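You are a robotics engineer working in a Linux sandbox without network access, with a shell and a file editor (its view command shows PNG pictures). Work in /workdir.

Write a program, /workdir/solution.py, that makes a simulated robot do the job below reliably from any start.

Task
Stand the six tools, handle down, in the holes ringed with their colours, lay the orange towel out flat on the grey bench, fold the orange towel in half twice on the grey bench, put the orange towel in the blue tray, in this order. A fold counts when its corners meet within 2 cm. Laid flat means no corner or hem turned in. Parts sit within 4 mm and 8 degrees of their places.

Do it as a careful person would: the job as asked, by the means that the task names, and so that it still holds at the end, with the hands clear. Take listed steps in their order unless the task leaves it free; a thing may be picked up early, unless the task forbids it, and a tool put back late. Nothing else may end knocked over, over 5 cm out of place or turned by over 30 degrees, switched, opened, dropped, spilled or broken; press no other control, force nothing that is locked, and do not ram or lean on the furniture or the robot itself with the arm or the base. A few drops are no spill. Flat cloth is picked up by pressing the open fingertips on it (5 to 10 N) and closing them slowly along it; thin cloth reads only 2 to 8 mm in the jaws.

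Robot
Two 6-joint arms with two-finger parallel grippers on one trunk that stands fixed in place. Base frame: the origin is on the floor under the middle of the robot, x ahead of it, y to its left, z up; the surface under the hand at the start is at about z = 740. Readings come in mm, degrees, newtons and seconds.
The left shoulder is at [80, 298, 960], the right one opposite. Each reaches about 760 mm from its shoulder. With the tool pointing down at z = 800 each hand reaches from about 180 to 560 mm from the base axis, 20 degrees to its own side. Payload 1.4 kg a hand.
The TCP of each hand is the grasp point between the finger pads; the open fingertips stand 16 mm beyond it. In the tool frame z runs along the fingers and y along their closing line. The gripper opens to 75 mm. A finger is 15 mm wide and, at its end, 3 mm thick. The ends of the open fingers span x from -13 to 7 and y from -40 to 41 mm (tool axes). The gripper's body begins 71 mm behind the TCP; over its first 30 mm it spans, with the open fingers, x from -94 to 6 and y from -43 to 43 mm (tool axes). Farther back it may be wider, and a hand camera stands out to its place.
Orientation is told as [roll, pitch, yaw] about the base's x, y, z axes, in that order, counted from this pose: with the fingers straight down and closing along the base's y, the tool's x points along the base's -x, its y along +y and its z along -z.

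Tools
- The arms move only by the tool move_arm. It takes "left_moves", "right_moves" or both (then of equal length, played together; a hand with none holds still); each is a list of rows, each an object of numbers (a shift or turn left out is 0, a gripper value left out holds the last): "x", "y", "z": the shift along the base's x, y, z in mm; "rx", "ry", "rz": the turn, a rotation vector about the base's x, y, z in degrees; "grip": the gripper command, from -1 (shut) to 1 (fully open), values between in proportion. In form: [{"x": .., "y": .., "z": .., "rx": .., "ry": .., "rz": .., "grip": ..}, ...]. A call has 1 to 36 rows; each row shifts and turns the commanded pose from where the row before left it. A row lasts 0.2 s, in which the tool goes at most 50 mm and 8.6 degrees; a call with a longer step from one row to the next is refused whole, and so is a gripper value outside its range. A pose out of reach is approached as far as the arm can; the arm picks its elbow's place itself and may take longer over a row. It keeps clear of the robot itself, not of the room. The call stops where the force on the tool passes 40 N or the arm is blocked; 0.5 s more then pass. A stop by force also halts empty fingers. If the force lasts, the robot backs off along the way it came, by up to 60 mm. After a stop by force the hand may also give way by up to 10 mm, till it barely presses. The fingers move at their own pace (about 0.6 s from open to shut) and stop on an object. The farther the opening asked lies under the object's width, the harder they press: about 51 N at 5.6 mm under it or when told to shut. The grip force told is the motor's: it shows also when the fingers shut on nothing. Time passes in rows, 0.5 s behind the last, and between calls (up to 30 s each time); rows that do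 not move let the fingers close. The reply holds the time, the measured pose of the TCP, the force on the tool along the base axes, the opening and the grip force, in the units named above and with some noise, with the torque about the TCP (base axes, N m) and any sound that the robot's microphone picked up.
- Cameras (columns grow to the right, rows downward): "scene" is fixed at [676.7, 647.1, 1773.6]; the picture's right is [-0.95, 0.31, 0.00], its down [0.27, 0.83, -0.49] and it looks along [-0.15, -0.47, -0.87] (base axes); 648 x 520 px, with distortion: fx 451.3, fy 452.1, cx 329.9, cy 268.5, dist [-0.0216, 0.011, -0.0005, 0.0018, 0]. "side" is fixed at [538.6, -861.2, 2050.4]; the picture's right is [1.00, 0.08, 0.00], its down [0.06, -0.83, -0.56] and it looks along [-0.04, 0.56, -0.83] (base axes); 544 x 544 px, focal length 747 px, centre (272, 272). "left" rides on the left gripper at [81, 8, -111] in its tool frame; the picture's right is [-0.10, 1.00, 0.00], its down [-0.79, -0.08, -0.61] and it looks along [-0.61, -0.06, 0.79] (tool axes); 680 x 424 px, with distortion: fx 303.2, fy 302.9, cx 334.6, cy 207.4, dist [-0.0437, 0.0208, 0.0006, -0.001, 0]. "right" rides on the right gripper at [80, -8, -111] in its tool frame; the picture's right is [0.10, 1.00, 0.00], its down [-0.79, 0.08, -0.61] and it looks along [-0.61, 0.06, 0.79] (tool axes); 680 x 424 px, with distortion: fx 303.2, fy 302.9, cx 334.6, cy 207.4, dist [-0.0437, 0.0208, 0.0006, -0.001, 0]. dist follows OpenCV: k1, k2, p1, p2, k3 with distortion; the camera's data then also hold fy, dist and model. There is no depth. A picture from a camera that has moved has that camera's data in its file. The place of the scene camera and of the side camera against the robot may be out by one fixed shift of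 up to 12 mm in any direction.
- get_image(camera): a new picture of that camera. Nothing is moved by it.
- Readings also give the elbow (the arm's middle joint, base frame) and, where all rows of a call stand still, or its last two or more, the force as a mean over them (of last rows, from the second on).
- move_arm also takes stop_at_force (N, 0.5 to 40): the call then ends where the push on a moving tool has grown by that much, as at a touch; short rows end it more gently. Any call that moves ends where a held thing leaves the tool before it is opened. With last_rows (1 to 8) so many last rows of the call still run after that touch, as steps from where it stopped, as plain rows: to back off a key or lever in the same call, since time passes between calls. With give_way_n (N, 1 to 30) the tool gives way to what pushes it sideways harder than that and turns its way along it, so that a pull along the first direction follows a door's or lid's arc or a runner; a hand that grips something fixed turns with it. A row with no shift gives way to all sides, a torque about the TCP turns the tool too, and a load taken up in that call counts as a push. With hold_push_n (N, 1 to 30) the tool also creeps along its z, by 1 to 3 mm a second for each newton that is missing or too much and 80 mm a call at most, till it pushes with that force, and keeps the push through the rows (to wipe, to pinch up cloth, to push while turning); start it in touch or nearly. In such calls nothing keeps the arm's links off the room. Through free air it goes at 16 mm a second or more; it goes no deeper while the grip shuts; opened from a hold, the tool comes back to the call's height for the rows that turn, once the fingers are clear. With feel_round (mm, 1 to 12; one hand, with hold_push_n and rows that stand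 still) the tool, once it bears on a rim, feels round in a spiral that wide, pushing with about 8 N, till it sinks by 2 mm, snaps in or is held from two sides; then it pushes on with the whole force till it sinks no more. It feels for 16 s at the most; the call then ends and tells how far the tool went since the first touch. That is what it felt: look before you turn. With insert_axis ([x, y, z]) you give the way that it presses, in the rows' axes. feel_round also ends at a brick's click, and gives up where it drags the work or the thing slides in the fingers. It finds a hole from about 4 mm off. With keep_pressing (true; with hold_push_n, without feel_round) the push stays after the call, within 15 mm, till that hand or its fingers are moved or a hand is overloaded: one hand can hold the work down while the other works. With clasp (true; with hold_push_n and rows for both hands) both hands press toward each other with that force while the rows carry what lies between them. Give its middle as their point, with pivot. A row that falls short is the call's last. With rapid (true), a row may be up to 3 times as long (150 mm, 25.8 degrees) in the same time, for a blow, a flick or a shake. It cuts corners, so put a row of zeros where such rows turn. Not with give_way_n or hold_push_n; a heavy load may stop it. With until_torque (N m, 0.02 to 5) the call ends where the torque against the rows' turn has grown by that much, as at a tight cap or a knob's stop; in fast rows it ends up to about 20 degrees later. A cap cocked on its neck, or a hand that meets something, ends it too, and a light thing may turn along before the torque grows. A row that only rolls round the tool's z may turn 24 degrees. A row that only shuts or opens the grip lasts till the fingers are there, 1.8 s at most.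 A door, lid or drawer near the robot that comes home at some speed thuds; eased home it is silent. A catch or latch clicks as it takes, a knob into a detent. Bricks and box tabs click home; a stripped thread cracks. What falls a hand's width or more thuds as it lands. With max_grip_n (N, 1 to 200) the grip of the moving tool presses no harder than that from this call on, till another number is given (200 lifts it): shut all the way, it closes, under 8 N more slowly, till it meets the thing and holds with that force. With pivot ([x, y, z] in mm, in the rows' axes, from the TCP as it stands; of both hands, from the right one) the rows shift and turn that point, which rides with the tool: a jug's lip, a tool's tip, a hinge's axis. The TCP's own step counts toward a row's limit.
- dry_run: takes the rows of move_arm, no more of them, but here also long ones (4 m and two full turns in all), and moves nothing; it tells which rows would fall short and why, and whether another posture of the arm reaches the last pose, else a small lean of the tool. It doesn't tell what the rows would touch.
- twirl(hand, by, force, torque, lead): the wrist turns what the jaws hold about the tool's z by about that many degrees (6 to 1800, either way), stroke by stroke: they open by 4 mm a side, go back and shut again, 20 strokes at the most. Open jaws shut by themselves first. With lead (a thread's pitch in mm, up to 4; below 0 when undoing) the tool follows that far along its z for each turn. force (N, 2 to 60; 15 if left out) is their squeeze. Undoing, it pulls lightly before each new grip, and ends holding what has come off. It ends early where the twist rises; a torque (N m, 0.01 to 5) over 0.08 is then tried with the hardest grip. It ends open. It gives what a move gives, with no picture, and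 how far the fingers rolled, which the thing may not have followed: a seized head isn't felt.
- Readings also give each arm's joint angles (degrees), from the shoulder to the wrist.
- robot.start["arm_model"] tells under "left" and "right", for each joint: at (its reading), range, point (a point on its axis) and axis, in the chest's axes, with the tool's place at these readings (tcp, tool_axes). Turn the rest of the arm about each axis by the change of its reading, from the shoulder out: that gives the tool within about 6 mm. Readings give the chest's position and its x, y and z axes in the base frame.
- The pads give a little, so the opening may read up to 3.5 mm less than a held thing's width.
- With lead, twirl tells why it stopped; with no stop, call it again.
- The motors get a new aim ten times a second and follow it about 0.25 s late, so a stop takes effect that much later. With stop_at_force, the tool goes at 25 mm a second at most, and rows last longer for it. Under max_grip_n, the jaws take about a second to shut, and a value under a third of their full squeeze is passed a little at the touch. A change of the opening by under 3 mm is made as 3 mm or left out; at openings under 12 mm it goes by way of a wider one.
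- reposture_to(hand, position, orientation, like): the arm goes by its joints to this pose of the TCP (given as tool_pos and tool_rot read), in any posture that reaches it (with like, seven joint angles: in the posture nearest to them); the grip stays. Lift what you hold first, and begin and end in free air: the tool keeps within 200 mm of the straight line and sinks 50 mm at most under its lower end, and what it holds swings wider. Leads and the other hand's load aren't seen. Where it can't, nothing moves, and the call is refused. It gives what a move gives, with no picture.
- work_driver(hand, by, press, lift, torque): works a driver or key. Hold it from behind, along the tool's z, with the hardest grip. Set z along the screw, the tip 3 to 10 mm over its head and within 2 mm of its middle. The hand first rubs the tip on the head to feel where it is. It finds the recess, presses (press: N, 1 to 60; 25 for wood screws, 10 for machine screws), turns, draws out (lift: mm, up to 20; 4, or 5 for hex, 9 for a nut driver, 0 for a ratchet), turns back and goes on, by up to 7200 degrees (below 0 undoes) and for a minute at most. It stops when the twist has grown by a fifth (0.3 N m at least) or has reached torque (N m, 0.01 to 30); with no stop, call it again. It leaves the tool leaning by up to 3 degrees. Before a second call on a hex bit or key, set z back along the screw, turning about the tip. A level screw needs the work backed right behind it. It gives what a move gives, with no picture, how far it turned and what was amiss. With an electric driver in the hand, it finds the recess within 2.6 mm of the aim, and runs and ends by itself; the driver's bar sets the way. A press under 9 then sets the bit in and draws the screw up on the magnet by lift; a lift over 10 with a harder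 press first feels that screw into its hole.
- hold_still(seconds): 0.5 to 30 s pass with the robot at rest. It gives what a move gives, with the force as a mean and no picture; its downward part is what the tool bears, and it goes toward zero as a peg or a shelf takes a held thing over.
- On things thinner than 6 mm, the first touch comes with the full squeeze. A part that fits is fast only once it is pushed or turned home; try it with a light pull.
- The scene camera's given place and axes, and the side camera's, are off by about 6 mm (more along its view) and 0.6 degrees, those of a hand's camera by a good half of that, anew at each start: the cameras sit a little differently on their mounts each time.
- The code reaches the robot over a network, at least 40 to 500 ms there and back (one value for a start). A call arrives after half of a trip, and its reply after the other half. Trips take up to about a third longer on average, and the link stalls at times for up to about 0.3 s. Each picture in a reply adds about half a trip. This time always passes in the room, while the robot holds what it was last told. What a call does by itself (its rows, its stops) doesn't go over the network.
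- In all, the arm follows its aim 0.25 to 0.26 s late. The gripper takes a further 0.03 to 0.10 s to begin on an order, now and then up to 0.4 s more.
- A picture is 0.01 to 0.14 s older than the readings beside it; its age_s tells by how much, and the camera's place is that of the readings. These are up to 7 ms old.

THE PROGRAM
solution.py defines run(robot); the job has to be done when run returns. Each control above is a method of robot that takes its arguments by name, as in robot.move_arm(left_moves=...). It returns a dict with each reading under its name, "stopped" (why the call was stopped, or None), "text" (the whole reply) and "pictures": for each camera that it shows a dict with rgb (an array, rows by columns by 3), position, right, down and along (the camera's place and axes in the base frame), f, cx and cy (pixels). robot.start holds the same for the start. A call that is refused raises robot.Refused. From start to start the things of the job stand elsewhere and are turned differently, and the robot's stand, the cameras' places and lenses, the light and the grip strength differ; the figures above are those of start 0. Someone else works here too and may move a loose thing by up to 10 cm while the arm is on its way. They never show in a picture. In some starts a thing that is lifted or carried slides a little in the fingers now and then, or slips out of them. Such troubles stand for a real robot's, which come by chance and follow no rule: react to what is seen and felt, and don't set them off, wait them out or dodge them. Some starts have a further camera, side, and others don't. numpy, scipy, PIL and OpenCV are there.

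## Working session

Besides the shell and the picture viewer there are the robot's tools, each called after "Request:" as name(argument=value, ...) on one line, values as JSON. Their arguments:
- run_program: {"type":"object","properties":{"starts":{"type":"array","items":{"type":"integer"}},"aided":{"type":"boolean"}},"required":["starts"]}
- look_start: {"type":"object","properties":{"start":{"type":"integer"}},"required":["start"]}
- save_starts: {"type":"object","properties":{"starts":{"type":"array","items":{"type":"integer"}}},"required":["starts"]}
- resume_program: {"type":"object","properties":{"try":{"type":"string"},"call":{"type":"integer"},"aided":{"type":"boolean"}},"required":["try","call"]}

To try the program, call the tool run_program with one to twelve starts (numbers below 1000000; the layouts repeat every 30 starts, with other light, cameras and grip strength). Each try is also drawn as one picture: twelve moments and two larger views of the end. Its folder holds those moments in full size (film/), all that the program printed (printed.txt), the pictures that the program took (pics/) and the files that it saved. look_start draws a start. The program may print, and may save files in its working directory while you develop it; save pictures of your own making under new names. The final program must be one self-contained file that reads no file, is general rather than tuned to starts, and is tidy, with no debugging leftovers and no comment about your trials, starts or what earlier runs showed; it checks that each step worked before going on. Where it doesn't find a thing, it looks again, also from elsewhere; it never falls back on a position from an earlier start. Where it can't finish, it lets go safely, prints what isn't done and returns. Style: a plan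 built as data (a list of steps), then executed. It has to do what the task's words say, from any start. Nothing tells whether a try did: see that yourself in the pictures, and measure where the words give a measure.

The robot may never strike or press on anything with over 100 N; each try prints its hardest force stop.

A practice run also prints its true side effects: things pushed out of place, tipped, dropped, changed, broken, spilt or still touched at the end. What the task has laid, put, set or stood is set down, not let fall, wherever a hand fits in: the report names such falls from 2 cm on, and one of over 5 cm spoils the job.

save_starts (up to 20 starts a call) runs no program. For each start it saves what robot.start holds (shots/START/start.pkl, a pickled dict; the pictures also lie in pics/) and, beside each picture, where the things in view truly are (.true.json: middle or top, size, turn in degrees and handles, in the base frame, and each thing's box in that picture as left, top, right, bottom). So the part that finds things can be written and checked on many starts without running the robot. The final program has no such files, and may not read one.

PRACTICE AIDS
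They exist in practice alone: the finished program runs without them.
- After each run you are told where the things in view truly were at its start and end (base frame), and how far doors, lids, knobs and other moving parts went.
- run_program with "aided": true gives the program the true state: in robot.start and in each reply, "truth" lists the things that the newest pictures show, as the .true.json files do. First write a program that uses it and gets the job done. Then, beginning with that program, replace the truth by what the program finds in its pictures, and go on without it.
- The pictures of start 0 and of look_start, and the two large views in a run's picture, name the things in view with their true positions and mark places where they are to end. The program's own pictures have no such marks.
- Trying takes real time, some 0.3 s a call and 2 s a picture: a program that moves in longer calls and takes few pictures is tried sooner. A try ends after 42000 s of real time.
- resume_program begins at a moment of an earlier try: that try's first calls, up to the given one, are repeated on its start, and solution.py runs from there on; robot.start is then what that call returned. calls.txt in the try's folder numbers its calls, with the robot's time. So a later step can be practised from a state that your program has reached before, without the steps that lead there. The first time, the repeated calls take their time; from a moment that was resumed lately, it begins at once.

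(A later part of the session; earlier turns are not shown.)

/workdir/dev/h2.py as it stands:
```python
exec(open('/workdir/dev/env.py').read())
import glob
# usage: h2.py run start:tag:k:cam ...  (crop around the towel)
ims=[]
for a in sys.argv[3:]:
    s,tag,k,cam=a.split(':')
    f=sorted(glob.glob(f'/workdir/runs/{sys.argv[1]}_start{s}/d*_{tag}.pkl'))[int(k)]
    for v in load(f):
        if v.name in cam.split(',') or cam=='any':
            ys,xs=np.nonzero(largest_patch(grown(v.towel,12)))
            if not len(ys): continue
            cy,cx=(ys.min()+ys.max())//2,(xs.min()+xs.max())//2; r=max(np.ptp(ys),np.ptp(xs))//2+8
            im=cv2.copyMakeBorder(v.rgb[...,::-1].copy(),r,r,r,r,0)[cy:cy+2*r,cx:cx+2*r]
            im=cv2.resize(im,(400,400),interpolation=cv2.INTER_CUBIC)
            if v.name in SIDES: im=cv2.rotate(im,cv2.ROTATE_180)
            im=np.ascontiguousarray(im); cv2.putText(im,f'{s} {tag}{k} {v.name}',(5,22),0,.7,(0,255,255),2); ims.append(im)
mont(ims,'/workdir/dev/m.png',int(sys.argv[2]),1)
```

```bash
cd /workdir; for s in 8 10 12 14 16; do echo "=== $s"; grep -E "trail |diagonal|DIAG|edge |AWAY|TOWARD|hem |slab|TROUBLE|DONE|shut" runs/050_start$s/log.txt | sed -E 's/shut \[[^]]*\] \[[^]]*\]/shut/; s/\[[0-9. -]*\] \|/|/' | cut -c1-170 | head -30; done
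```

```text
=== 8
 103.5 #54   shut 3.8 | [[435,20,743],[503,-89,745],[614,-106,747],[501,30,768]] 0.3
 120.7 #62   trail [ 271.6 -260.2  951.1] [448. -28. 740.] -139.49 0.8 291.63 | [[446,-19,743],[393,-204,744],[250,-249,953],[332,-149,766]] 0.3
 153.8 #79   shut 6.1 | [[447,-17,742],[397,-203,744],[236,-288,743],[340,-144,766]] 0.37
 173.4 #87   trail [ 274.7 -260.   948.8] [ 396. -112.  740.] -139.75 0.8 191.33 | [[283,-271,928],[326,-148,754],[305,-87,744],[277,-192,750]] 0.19
 202.9 #102   shut 4.6 | [[296,-247,764],[341,-128,754],[317,-73,745],[287,-179,748]] 0.2
 232.3 #111   trail [ 274.3 -259.6  951.4] [464. -86. 740.] -141.35 0.8 257.11 | [[474,-77,744],[298,-277,743],[295,-321,906],[365,-244,743]] 0.31
 260.5 #125   shut 4.3 | [[453,-92,743],[300,-273,743],[291,-298,767],[363,-237,745]] 0.32
 281.0 #133   trail [ 271.9 -262.   952.1] [530. -46. 740.] -145.89 0.8 336.57 | [[274,-261,952],[327,-246,743],[542,-41,743],[344,-60,743]] 0.39
 295.8 #140   shut 4.6 | [[273,-262,952],[330,-236,743],[520,-54,745],[357,-52,743]] 0.37
 302.7 #142   diagonal 4.3 4.1 | [[471,-313,1047],[519,-184,833],[462,81,1041],[444,-7,812]] 0.32
 305.9 #144   DIAG 1 | [[271,-311,788],[389,-167,743],[263,82,785],[361,-2,743]] 0.47
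 313.1 #145   diagonal 4.3 4.1 | [[581,-314,1041],[650,-206,822],[568,82,1023],[566,-13,798]] 0.32
 316.3 #147   DIAG 0 | [[268,-310,789],[481,-172,752],[262,85,786],[446,-31,752]] 0.52
 323.5 #148   diagonal 4.3 4.1 | [[648,-313,1023],[777,-198,831],[643,81,1014],[680,-12,796]] 0.33
 329.0 #150   DIAG 2 | [[272,-311,789],[496,-186,752],[264,85,786],[434,-26,774]] 0.49
 354.9 #165   shut 4.1 | [[251,-318,750],[498,-178,752],[263,83,787],[423,-37,779]] 0.49
 366.2 #168   edge 4.3 3.5 | [[246,-269,779],[279,15,765],[285,-17,1152],[257,-228,1184]] 0.11
 372.8 #171   AWAY 0 | [[331,-277,751],[334,16,743],[570,-19,780],[577,-218,828]] 0.68
 380.2 #172   edge 4.3 3.5 | [[465,-268,786],[507,16,769],[515,-20,1156],[491,-217,1190]] 0.11
 385.9 #175   AWAY 1 | [[405,-279,752],[405,15,743],[571,-21,780],[576,-221,822]] 0.57
 394.7 #182   hem [400.   8. 740.] [ 400. -280.  740.] 288.0 [48.3 44.4] 0.08 0.09 62.48 71100.0
 410.7 #188   shut 3.8 | [[400,-266,753],[425,-3,743],[594,28,756],[588,-257,759]] 0.55
 426.8 #194   shut 3.2 | [[415,-243,759],[434,-12,784],[593,28,757],[574,-258,758]] 0.53
 436.5 #196   edge 3.8 3.2 | [[679,-199,1170],[693,22,1143],[675,53,764],[708,-240,780]] 0.16
 443.0 #199   TOWARD 0 | [[284,-204,771],[283,35,747],[626,61,743],[625,-233,747]] 0.88 773.0
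 451.7 #200   edge 3.8 3.2 | [[575,-196,1182],[583,23,1149],[625,56,769],[623,-232,776]] 0.15
 458.4 #203   TOWARD 2 | [[285,-202,772],[283,35,747],[669,75,743],[659,-221,747]] 0.95 772.0
 466.3 #204   edge 3.8 3.2 | [[512,-198,1180],[516,23,1145],[556,53,765],[536,-235,772]] 0.15
 472.8 #207   TOWARD 1 | [[285,-201,774],[282,34,747],[631,88,743],[661,-203,747]] 0.93 774.0
 483.4 #214   slab [[247, 115], [258, -244], [656, -215], [622, 141]] [400. 360. 376. 358.] 0.76 lack [57.4 14.5  9.3 38.2] creased 9432.0 | [[254,-224,747],[266,53,743],
=== 10
  97.7 #55   shut 3.6 | [[384,69,743],[453,-39,745],[568,-56,747],[449,83,763]] 0.31
 112.0 #62   trail [ 282.5 -148.4  950.9] [572.  88. 740.] -152.69 0.8 373.76 | [[577,85,743],[396,-64,743],[272,-149,956],[255,-134,747]] 0.39
 127.0 #70   shut 3.6 | [[557,77,742],[396,-65,743],[271,-150,955],[255,-134,748]] 0.37
 133.8 #72   diagonal 2.9 3.2 | [[588,187,1028],[607,76,781],[575,-205,1036],[656,-110,782]] 0.3
 136.6 #74   DIAG 0 | [[268,201,784],[445,77,743],[262,-199,792],[493,-101,747]] 0.51
 143.7 #75   diagonal 2.9 3.2 | [[656,187,1016],[671,76,765],[644,-205,1025],[725,-108,771]] 0.28
 149.1 #77   DIAG 2 | [[274,197,785],[452,68,743],[268,-200,792],[505,-103,747]] 0.51
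 154.9 #78   diagonal 2.9 3.2 | [[474,193,1038],[507,82,797],[466,-204,1044],[532,-104,788]] 0.27
 158.2 #80   DIAG 1 | [[267,199,784],[454,87,743],[263,-201,791],[494,-102,747]] 0.53
 178.6 #92   shut 3.4 | [[272,197,784],[433,81,742],[263,-215,763],[498,-102,747]] 0.52
 187.8 #94   edge 2.9 3.1 | [[523,101,1151],[519,-106,1156],[479,-148,761],[470,116,752]] 0.12
 193.2 #97   AWAY 1 | [[577,100,772],[573,-106,776],[354,-152,743],[342,123,743]] 0.61
 201.5 #98   edge 2.9 3.1 | [[292,109,1151],[287,-108,1153],[286,-146,759],[278,135,748]] 0.12
 206.2 #101   AWAY 0 | [[577,100,772],[571,-107,774],[302,-147,759],[294,133,743]] 0.78
 217.9 #111   hem [304. 124. 740.] [ 374. -172.  740.] 304.16 [37.9 50.6] 0.12 0.08 0.0 100664.0
 217.9 #111   hem [304. 124. 740.] [ 314. -116.  740.] 240.21 [48.8 56.9] 0.12 0.11 8.02 100664.0
 232.2 #117   shut 4.1 | [[623,159,749],[560,-113,763],[300,-147,759],[323,111,743]] 0.8
 250.0 #125   shut 3.9 | [[626,157,744],[547,-109,763],[321,-136,758],[330,104,787]] 0.78
 272.9 #129   edge 3.8 3.6 | [[608,181,777],[499,-15,791],[566,-52,1166],[585,134,1152]] 0.09
 279.2 #132   TOWARD 2 | [[680,156,743],[548,-103,752],[285,-46,780],[296,145,753]] 0.73 780.0
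 286.6 #133   edge 3.8 3.6 | [[533,179,775],[412,-37,805],[503,-57,1178],[524,137,1151]] 0.09
 293.2 #136   TOWARD 1 | [[653,191,743],[569,-60,749],[286,-45,779],[296,148,752]] 0.77 779.0
 302.9 #138   edge 3.8 3.6 | [[704,175,763],[624,-40,781],[671,-58,1156],[698,136,1140]] 0.1
 309.0 #141   TOWARD 0 | [[661,176,743],[551,-1,743],[291,-46,776],[295,149,751]] 0.7 777.0
 318.6 #148   slab [[258, 151], [296, -85], [626, -58], [675, 187]] [331. 240. 418. 251.] 0.79 lack [ 7.7  0.6 20.2 15.2] creased 12224.0 | [[661,176,743],[551,-1,743],[2
 318.6 #148 NOT DONE lay the towel flat open 0.73 top 776.0 pairs [208. 466. 407. 298. 331. 208.] by height [[0, 0, 743], [-110, -177, 743], [-406, -28, 743], [-402, -236
=== 12
 106.0 #55   shut 4.2 | [[386,70,743],[453,-39,745],[568,-56,752],[432,71,773]] 0.28
 120.7 #62   trail [ 266.8 -197.3  944.9] [548.  54. 740.] -140.63 0.8 377.15 | [[558,48,743],[385,-129,743],[265,-211,951],[322,-201,743]] 0.36
 135.8 #69   shut 3.4 | [[538,32,743],[386,-127,743],[264,-212,950],[324,-199,743]] 0.35
 142.5 #71   diagonal 2.9 3.1 | [[466,136,1038],[445,24,813],[463,-264,1052],[532,-158,790]] 0.33
 145.7 #73   DIAG 1 | [[265,143,784],[371,22,743],[264,-257,796],[484,-155,748]] 0.5
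 153.1 #74   diagonal 2.9 3.1 | [[645,129,1006],[625,13,772],[638,-268,1032],[742,-166,780]] 0.32
 158.7 #76   DIAG 2 | [[266,141,783],[406,19,743],[267,-257,794],[496,-157,748]] 0.5
 165.9 #77   diagonal 2.9 3.1 | [[577,131,1032],[557,18,798],[572,-265,1049],[651,-166,788]] 0.29
 169.1 #79   DIAG 0 | [[267,141,782],[422,17,743],[264,-255,795],[489,-158,748]] 0.5
 194.7 #94   shut 6.1 | [[267,140,782],[403,12,742],[292,-206,787],[495,-155,748]] 0.47
 205.8 #97   edge 2.7 4.8 | [[516,36,1151],[511,-161,1150],[465,-233,826],[548,-106,1023]] 0.15
 211.4 #100   AWAY 1 | [[572,36,776],[573,-159,780],[420,-225,745],[582,-121,756]] 0.26
 220.0 #101   edge 2.7 4.4 | [[285,44,1152],[278,-158,1153],[226,-219,828],[313,-95,1028]] 0.13
 225.6 #104   AWAY 0 | [[569,36,765],[574,-159,783],[363,-221,744],[632,-176,746]] 0.31
 233.8 #111 TROUBLE no hem lies clean | [[601,49,769],[598,-180,764],[363,-222,744],[632,-176,745]] 0.33
 238.1 #116 NOT DONE lay the towel flat open 0.33 top 800.0 pairs [229. 361. 227. 239.  34. 273.] by height [[0, 0, 744], [269, 46, 745], [235, 42, 764], [238, 271, 769]]
 261.2 #127   shut 6.1 | [[601,49,769],[595,-181,762],[383,-209,775],[630,-182,745]] 0.32
 275.0 #134   trail [ 270.7 -196.4  950.4] [494. -14. 740.] -148.98 0.8 288.3 | [[504,-25,748],[351,-117,742],[262,-200,982],[279,-232,744]] 0.28
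 302.4 #148   shut 4.4 | [[482,-32,747],[352,-116,743],[258,-187,788],[272,-251,743]] 0.3
 319.6 #156   trail [ 267.9 -198.4  945.4] [488.  58. 740.] -129.08 0.8 337.89 | [[257,-202,951],[362,-190,743],[490,64,743],[328,-67,743]] 0.35
 334.4 #163   shut 3.8 | [[256,-203,950],[367,-182,743],[480,45,744],[333,-41,743]] 0.36
 341.4 #165   diagonal 3.8 4.2 | [[451,-264,1043],[510,-86,859],[466,133,1041],[459,18,809]] 0.35
 344.8 #167   DIAG 1 | [[251,-258,793],[427,-84,755],[264,144,783],[421,21,751]] 0.49
 352.1 #168   diagonal 3.6 4.2 | [[629,-268,1021],[746,-103,855],[644,130,1017],[671,29,787]] 0.34
 357.6 #170   DIAG 2 | [[254,-258,794],[446,-103,755],[266,141,784],[454,3,750]] 0.48
 364.9 #171   diagonal 3.4 4.2 | [[560,-267,1039],[651,-105,851],[574,131,1031],[619,17,804]] 0.28
 368.0 #173   DIAG 0 | [[250,-257,794],[437,-100,754],[266,143,784],[474,8,750]] 0.53
 393.3 #188   shut 5.2 | [[242,-206,747],[445,-87,754],[267,142,785],[448,5,750]] 0.49
 402.3 #190   edge 2.9 2.5 | [[530,-191,756],[519,95,767],[515,54,1154],[502,-177,1160]] 0.09
 408.2 #193   AWAY 1 | [[389,-170,743],[371,105,743],[570,56,769],[563,-174,786]] 0.61
=== 14
  86.7 #43   shut 4.0 | [[334,-31,743],[403,-139,745],[515,-153,747],[399,-17,762]] 0.3
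 101.2 #50   trail [ 272.4 -180.9  950.4] [512.  82. 740.] -132.85 0.8 355.72 | [[514,93,747],[442,-114,743],[281,-185,955],[334,-233,747]] 0.3
 117.1 #57   shut 4.0 | [[508,70,756],[448,-101,743],[280,-186,955],[345,-226,747]] 0.29
 124.8 #59   diagonal 4.0 2.6 | [[649,150,1026],[619,42,783],[647,-244,1026],[661,-134,787]] 0.27
 130.2 #61   DIAG 2 | [[279,156,795],[399,41,743],[275,-235,793],[495,-126,747]] 0.54
 136.2 #62   diagonal 4.0 2.6 | [[472,155,1051],[500,43,826],[470,-241,1051],[549,-138,812]] 0.33
 139.6 #64   DIAG 1 | [[278,154,795],[437,39,743],[273,-237,794],[495,-134,747]] 0.57
 146.8 #65   diagonal 4.0 2.6 | [[581,151,1038],[610,39,809],[581,-241,1045],[656,-144,805]] 0.31
 150.0 #67   DIAG 0 | [[276,154,794],[441,40,743],[272,-235,790],[494,-130,747]] 0.57
 176.6 #81   shut 3.0 | [[277,153,794],[419,37,742],[262,-268,780],[503,-127,747]] 0.59
 186.0 #83   edge 3.3 3.0 | [[517,60,1160],[525,-134,1155],[451,-171,775],[461,101,782]] 0.14
 191.8 #86   AWAY 1 | [[577,54,792],[583,-136,775],[391,-186,743],[376,106,746]] 0.62
 200.7 #87   edge 3.0 3.0 | [[288,72,1167],[289,-136,1153],[236,-167,768],[260,119,786]] 0.12
 206.2 #90   AWAY 0 | [[579,52,794],[578,-137,762],[342,-181,743],[340,112,746]] 0.69
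 214.6 #97   hem [332. 110. 740.] [ 334. -180.  740.] 290.01 [42.4 53.2] 0.05 0.0 0.0 85916.0
 230.7 #103   shut 3.6 | [[516,98,749],[471,-123,758],[334,-171,743],[359,91,748]] 0.66
 248.1 #111   shut 4.0 | [[514,99,749],[464,-124,758],[356,-157,744],[368,81,792]] 0.66
 257.0 #113   edge 3.6 3.3 | [[741,115,764],[710,-176,777],[697,-141,1151],[697,89,1143]] 0.11
 263.1 #116   TOWARD 0 | [[651,119,743],[638,-176,743],[289,-136,750],[290,101,752]] 0.91 769.0
 270.6 #117   edge 3.6 3.3 | [[544,117,763],[542,-176,778],[525,-140,1154],[520,95,1149]] 0.1
 276.9 #120   TOWARD 1 | [[660,125,743],[663,-172,743],[284,-140,750],[286,102,751]] 0.97 768.0
 285.2 #121   edge 3.6 3.3 | [[622,117,767],[617,-177,779],[586,-139,1156],[586,93,1151]] 0.12
 291.2 #124   TOWARD 2 | [[644,121,743],[643,-174,743],[288,-138,749],[291,102,752]] 0.94 769.0
 300.3 #131   slab [[255, 277], [259, -165], [649, -170], [655, 275]] [390. 442. 400. 446.] 0.92 lack [ 1.   6.7  0.9 87.9] creased 124.0 | [[644,121,743],[643,-174,743],
 300.3 #131 NOT DONE lay the towel flat open 0.95 top 755.0 pairs [295. 467. 371. 374. 477. 284.] by height [[0, 0, 743], [-1, -295, 743], [-375, -278, 743], [-371, 6, 74
=== 16
 112.2 #57   shut 4.2 | [[485,70,743],[553,-39,745],[666,-56,749],[552,80,766]] 0.3
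 128.9 #65   trail [ 284.3 -185.9  945.7] [450.  16. 740.] -143.11 0.8 261.22 | [[456,18,743],[456,-116,743],[282,-184,939],[410,-124,765]] 0.27
 160.9 #81   shut 4.6 | [[437,4,744],[457,-120,743],[299,-168,787],[408,-127,766]] 0.28
 180.6 #89   trail [ 288.6 -184.9  949.3] [560.   6. 740.] -147.79 0.8 331.8 | [[281,-188,952],[361,-203,743],[573,0,743],[361,2,746]] 0.37
 198.0 #97   shut 3.8 | [[281,-189,952],[373,-196,743],[556,-7,742],[375,6,746]] 0.36
 205.4 #99   diagonal 3.6 4.2 | [[649,-248,1021],[737,-109,835],[662,144,1017],[615,40,770]] 0.34
 210.9 #101   DIAG 2 | [[272,-242,792],[472,-89,750],[278,150,785],[354,61,743]] 0.45
 217.4 #102   diagonal 3.6 4.2 | [[471,-251,1045],[573,-107,848],[478,147,1038],[447,34,789]] 0.32
 220.9 #104   DIAG 1 | [[270,-244,790],[461,-93,749],[274,156,784],[476,7,745]] 0.52
 228.0 #105   diagonal 3.6 4.2 | [[581,-250,1034],[683,-122,837],[589,148,1028],[625,25,780]] 0.31
 230.9 #107   DIAG 0 | [[269,-241,791],[468,-101,751],[277,153,785],[486,12,745]] 0.51
 254.3 #120   shut 3.8 | [[265,-245,755],[475,-91,751],[278,152,785],[461,11,744]] 0.51
 263.6 #122   edge 3.6 3.4 | [[478,-198,771],[495,92,763],[534,71,1149],[524,-163,1154]] 0.15
 269.5 #125   AWAY 1 | [[363,-188,743],[377,105,743],[586,69,776],[585,-159,779]] 0.64
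 278.0 #126   edge 3.6 3.4 | [[290,-192,776],[255,95,767],[302,76,1152],[295,-163,1156]] 0.14
 282.9 #129   AWAY 0 | [[322,-185,755],[327,100,743],[586,71,776],[585,-162,780]] 0.72
 314.7 #150   hem [324. 100. 740.] [ 350. -202.  740.] 303.12 [42.6 16.8] 0.06 0.11 91.27 88764.0
 331.4 #156   shut 4.8 | [[317,-183,743],[345,83,744],[584,105,758],[598,-183,759]] 0.71
 349.9 #165   shut 4.2 | [[343,-147,757],[358,72,788],[585,104,758],[587,-185,758]] 0.65
 360.6 #168   edge 4.6 3.1 | [[679,-135,1150],[708,90,1148],[720,106,770],[695,-184,780]] 0.11
 366.7 #171   TOWARD 0 | [[301,-120,777],[296,99,749],[661,87,743],[624,-204,743]] 0.89 777.0
 374.8 #172   edge 4.6 2.5 | [[578,-130,1167],[599,93,1148],[568,104,768],[586,-186,785]] 0.12
 381.0 #175   TOWARD 2 | [[306,-115,769],[298,100,750],[678,64,743],[620,-224,743]] 0.9 769.0
 389.0 #176   edge 4.6 2.5 | [[529,-128,1167],[535,92,1151],[506,106,768],[522,-187,784]] 0.12
 395.2 #179   TOWARD 1 | [[308,-114,768],[296,100,752],[674,73,743],[624,-219,743]] 0.9 768.0
 404.5 #186   slab [[267, 121], [239, -153], [632, -210], [678, 87]] [397. 277. 412. 302.] 0.9 lack [ 6.4  0.8  1.  14.1] creased 2736.0 | [[236,-159,744],[277,118,743],[
 404.5 #186 NOT DONE lay the towel flat open 0.97 top 761.0 pairs [280. 496. 393. 400. 484. 296.] by height [[0, 0, 743], [397, -45, 743], [347, -337, 743], [-41, -277, 7
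```

```bash
cd /workdir; python3 dev/pick.py 050 tips right 4 0.7
```

```text
(no output)
```

View /workdir/dev/m.png

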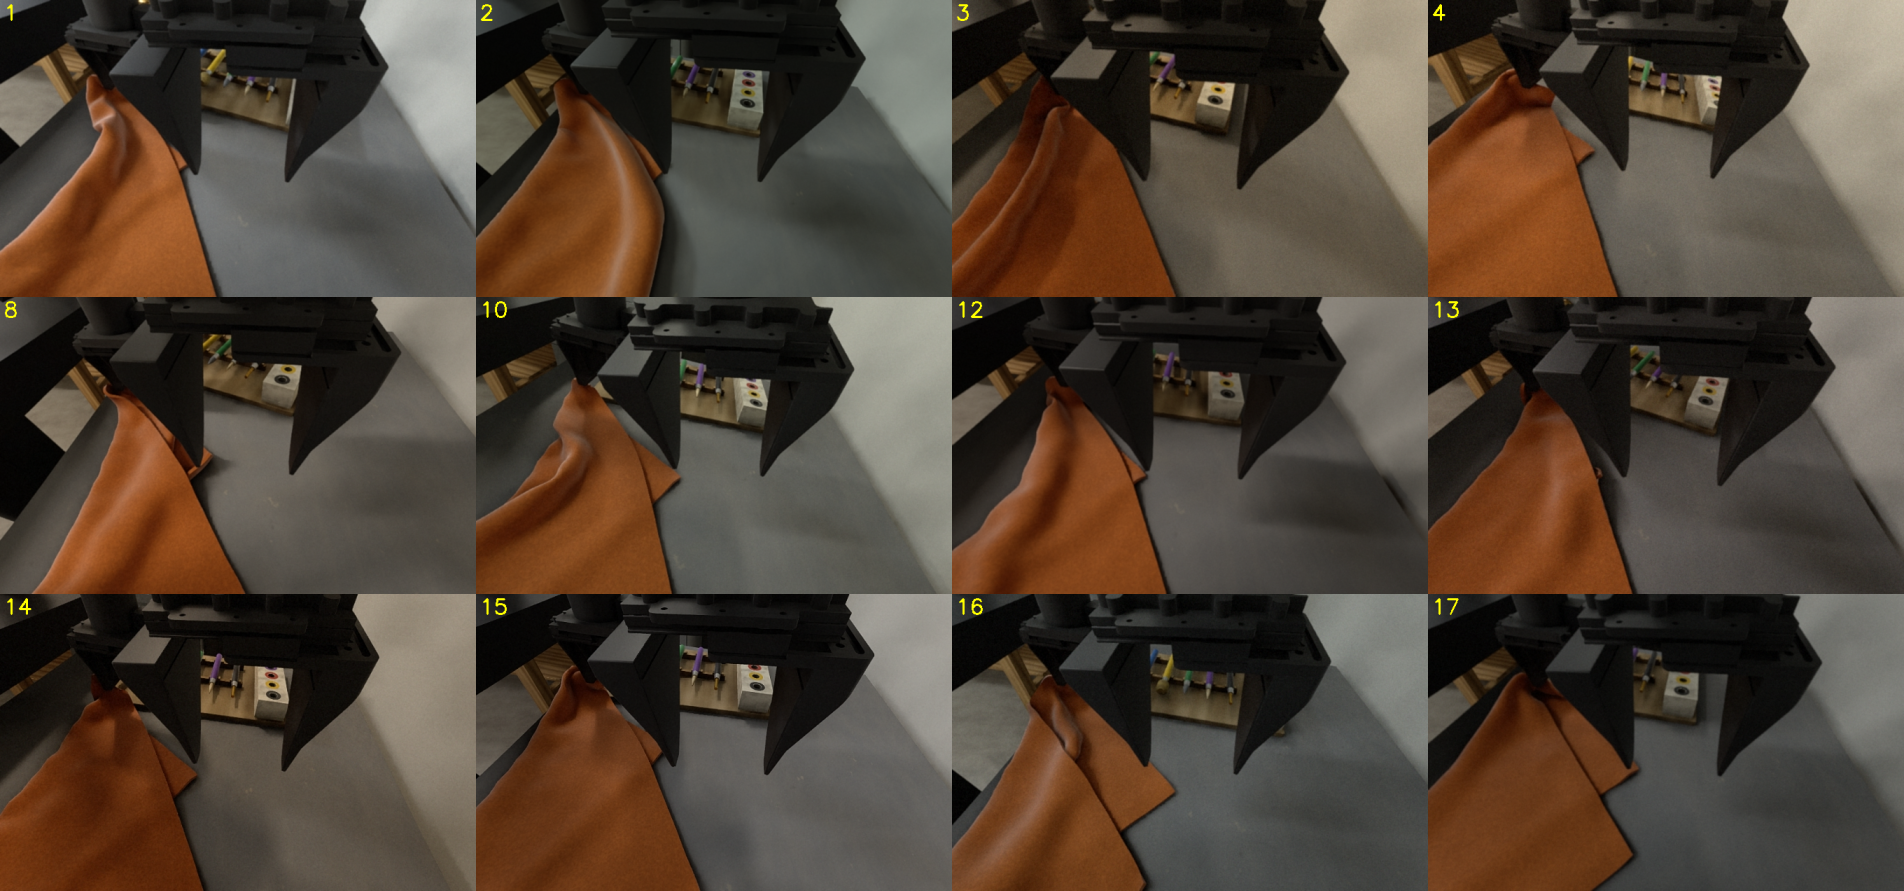

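```bash
cd /workdir/dev; python3 h2.py 050 5 14:away1:0:scene 14:away0:0:scene 14:toward0:0:scene 14:toward1:0:scene 14:toward2:0:scene 8:away0:0:scene 8:away1:0:scene 8:toward0:0:scene 8:toward1:0:scene 8:toward2:0:scene 14:after:0:left,right 8:after:0:left,right 16:after:0:right; cd ..; for s in 4 12 13 15 17; do echo "=== $s"; grep -E "trail |edge |AWAY|TOWARD|hem |slab|TROUBLE|DONE" runs/050_start$s/log.txt | sed -E 's/\[[0-9. -]*\] \|/|/' | cut -c1-150 | tail -12; done
```

```text
=== 4
 439.4 #194   edge 3.1 3.8 | [[253,-178,769],[261,112,769],[304,99,1168],[308,-134,1160]] 0.15
 444.9 #197   AWAY 0 | [[357,-199,743],[350,100,743],[591,83,792],[600,-126,787]] 0.65
 453.0 #204   hem [338.  98. 740.] [ 382. -212.  740.] 313.11 [38.2 19.1] 0.02 0.05 0.0 86648.0
 453.0 #204   hem [338.  98. 740.] [ 348. -182.  740.] 280.18 [44.2 62.4] 0.02 0.15 15.73 86648.0
 496.6 #220   edge 3.8 4.3 | [[534,-100,1166],[545,116,1138],[554,125,761],[563,-166,788]] 0.11
 503.2 #223   TOWARD 1 | [[303,-101,767],[309,126,746],[676,137,743],[667,-157,749]] 0.94 781.0
 512.2 #224   edge 3.8 4.1 | [[597,-100,1167],[611,116,1141],[635,122,765],[622,-170,790]] 0.11
 518.7 #227   TOWARD 2 | [[304,-99,767],[309,126,747],[698,129,743],[677,-166,749]] 0.97 782.0
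 527.9 #228   edge 3.8 4.1 | [[704,-99,1157],[720,114,1140],[728,128,765],[733,-166,788]] 0.11
 534.7 #231   TOWARD 0 | [[303,-99,765],[309,126,747],[675,131,743],[630,-160,749]] 0.88 781.0
 544.7 #238   slab [[269, 148], [264, -138], [625, -151], [665, 147]] [361. 287. 396. 301.] 0.8 lack [12.1  5.5  1.3 14.5] creased 8340.0 | [[277,-139
 544.7 #238 NOT DONE lay the towel flat open 0.91 top 771.0 pairs [284. 480. 354. 379. 452. 293.] by height [[0, 0, 743], [19, 283, 743], [398, 269, 7
=== 12
 408.2 #193   AWAY 1 | [[389,-170,743],[371,105,743],[570,56,769],[563,-174,786]] 0.61
 416.7 #194   edge 2.7 2.3 | [[327,-160,777],[263,99,760],[288,65,1149],[272,-174,1164]] 0.11
 422.3 #197   AWAY 0 | [[332,-157,743],[335,114,743],[568,58,763],[565,-173,787]] 0.69
 457.5 #221   hem [328. 114. 740.] [ 314. -172.  740.] 286.34 [45.4 42.8] 0.18 0.09 3.2 87032.0
 498.7 #237   edge 3.8 3.1 | [[683,-168,1149],[693,74,1140],[707,110,767],[700,-178,754]] 0.12
 504.9 #240   TOWARD 0 | [[271,-158,749],[283,94,747],[635,115,743],[577,-173,743]] 0.9 762.0
 513.0 #241   edge 3.8 2.7 | [[575,-164,1153],[583,78,1146],[603,136,775],[583,-157,750]] 0.1
 519.1 #244   TOWARD 2 | [[273,-158,748],[283,95,746],[635,119,743],[605,-171,743]] 0.94 760.0
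 526.5 #245   edge 3.8 2.7 | [[507,-164,1146],[517,79,1150],[544,148,781],[500,-142,744]] 0.11
 532.7 #248   TOWARD 1 | [[273,-158,747],[282,95,746],[625,126,743],[591,-168,743]] 0.91 760.0
 541.6 #255   slab [[250, 118], [251, -170], [633, -157], [640, 138]] [382. 289. 390. 296.] 0.91 lack [10.5  0.6  1.5  2.7] creased 704.0 | [[251,-172
 541.6 #255 NOT DONE lay the towel flat open 0.92 top 759.0 pairs [286. 478. 340. 359. 430. 296.] by height [[0, 0, 743], [359, 12, 743], [325, -282, 
=== 13
 237.1 #107   AWAY 1 | [[579,65,780],[585,-112,801],[516,-106,743],[638,-160,756]] 0.21
 245.3 #114 TROUBLE no hem lies clean | [[595,83,779],[626,-118,779],[513,-108,743],[638,-167,756]] 0.24
 250.2 #119 NOT DONE lay the towel flat open 0.24 top 818.0 pairs [203. 208. 254. 113.  50. 138.] by height [[0, 0, 743], [125, -59, 756], [113, -10, 
 277.1 #132 TROUBLE the towel is not in the right hand | [[592,79,780],[594,-127,798],[503,-109,743],[624,-182,752]] 0.24
 284.4 #137 NOT DONE lay the towel flat open 0.24 top 810.0 pairs [208. 207. 266. 105.  58. 136.] by height [[0, 0, 743], [120, -64, 750], [66, 196, 7
 323.7 #156   trail [ 267.5 -180.5  950.4] [476.  42. 740.] -146.56 0.8 304.9 | [[462,-67,743],[499,33,743],[356,-79,748],[275,-192,950]] 0.36
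 409.7 #190   edge 3.8 3.8 | [[256,89,891],[291,68,1155],[338,-188,1025],[229,-160,830]] 0.16
 415.4 #193   AWAY 0 | [[470,98,748],[578,63,779],[623,-208,763],[385,-166,743]] 0.4
 423.2 #194   edge 3.8 3.8 | [[477,91,891],[520,64,1156],[566,-165,1022],[460,-122,833]] 0.17
 428.8 #197   AWAY 1 | [[552,102,743],[578,63,779],[651,-179,743],[455,-143,743]] 0.28
 437.1 #204 TROUBLE no hem lies clean | [[552,102,743],[592,87,762],[651,-179,743],[455,-143,743]] 0.3
 441.9 #209 NOT DONE lay the towel flat open 0.3 top 791.0 pairs [ 43. 298. 264. 272. 268. 199.] by height [[0, 0, 743], [99, -281, 743], [-97, -245, 
=== 15
 263.6 #127 NOT DONE lay the towel flat open 0.18 top 824.0 pairs [60. 42. 41. 23. 28.  6.] by height [[0, 0, 743], [-41, -44, 744], [-13, -39, 751], 
 267.7 #132   hem [422. 186. 740.] [566.   6. 740.] 230.51 [58.  17.9] 0.21 0.27 310.72 27028.0
 277.7 #134 TROUBLE the right hand cannot get at the towel | [[542,92,743],[501,48,744],[520,54,787],[529,54,751]] 0.18
 283.9 #139 NOT DONE lay the towel flat open 0.18 top 826.0 pairs [60. 60. 40.  2. 30. 32.] by height [[0, 0, 743], [-32, -51, 745], [-4, -40, 749], [
 323.1 #159   trail [ 266.5 -168.8  932.9] [508.  -4. 740.] -146.35 0.8 292.37 | [[530,-2,748],[471,-76,749],[265,-87,824],[240,-193,839]] 0.3
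 370.9 #183   trail [ 264.5 -170.   932.7] [546.  80. 740.] -139.59 0.8 376.44 | [[278,-170,934],[424,-100,765],[546,97,743],[417,-42,742]] 0.35
 454.0 #217   edge 2.9 3.4 | [[488,-84,743],[510,-25,810],[506,97,1162],[510,-128,1146]] 0.1
 460.1 #220   AWAY 1 | [[363,-96,743],[408,-13,763],[568,93,797],[571,-121,774]] 0.43
 468.9 #221   edge 2.9 3.2 | [[292,-88,743],[280,-21,811],[282,103,1164],[284,-141,1144]] 0.09
 475.0 #224   AWAY 0 | [[315,-90,743],[378,-17,763],[571,93,799],[572,-123,769]] 0.49
 483.1 #231 TROUBLE no hem lies clean | [[315,-90,743],[377,-17,763],[542,93,817],[563,-133,779]] 0.47
 487.9 #236 NOT DONE lay the towel flat open 0.47 top 817.0 pairs [ 96. 292. 252. 198. 219. 227.] by height [[0, 0, 743], [62, 73, 763], [248, -43, 77
=== 17
 273.0 #126   edge 4.2 5.4 | [[305,80,1127],[280,-183,1163],[346,-118,815],[186,83,870]] 0.16
 278.0 #129   AWAY 0 | [[593,79,758],[579,-182,786],[445,-125,743],[389,13,743]] 0.31
 288.5 #136   hem [388.  16. 740.] [ 530. -192.  740.] 251.85 [65.2 79.7] 0.04 0.16 23.37 46656.0
 288.5 #136 TROUBLE no hem lies clean | [[627,75,743],[609,-210,746],[445,-125,743],[389,13,743]] 0.38
 293.0 #141 NOT DONE lay the towel flat open 0.38 top 790.0 pairs [286. 270. 246. 185. 313. 149.] by height [[0, 0, 743], [-182, -200, 743], [-238, -6
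 297.1 #146   hem [390.  16. 740.] [ 530. -192.  740.] 250.73 [66.9 79.1] 0.09 0.15 26.4 46556.0
 330.4 #161   trail [ 273.  -201.9  952.3] [492. -26. 740.] -135.12 0.8 280.89 | [[313,-245,743],[270,-203,957],[256,-5,743],[481,-11,745]] 0.33
 381.3 #185   trail [ 272.2 -199.9  954.1] [430. -70. 740.] -141.62 0.8 204.43 | [[395,-154,743],[441,-78,752],[276,-170,743],[295,-234,956]] 0.26
 429.1 #207   trail [ 273.4 -201.9  954.6] [484. -42. 740.] -143.5 0.8 264.41 | [[243,-232,897],[262,-237,932],[448,-92,743],[357,-66,743]] 0.23
 479.2 #231   trail [ 274.  -201.5  952. ] [476. -82. 740.] -135.81 0.8 234.76 | [[462,-146,743],[373,-89,748],[234,-162,962],[223,-254,794]] 0.25
 493.6 #239 TROUBLE the towel does not hang out | [[462,-146,743],[373,-89,748],[233,-132,762],[231,-209,743]] 0.27
 498.0 #244 NOT DONE lay the towel flat open 0.27 top 808.0 pairs [106. 229. 239. 146. 186.  77.] by height [[0, 0, 743], [-231, -63, 743], [-89, 57, 
```

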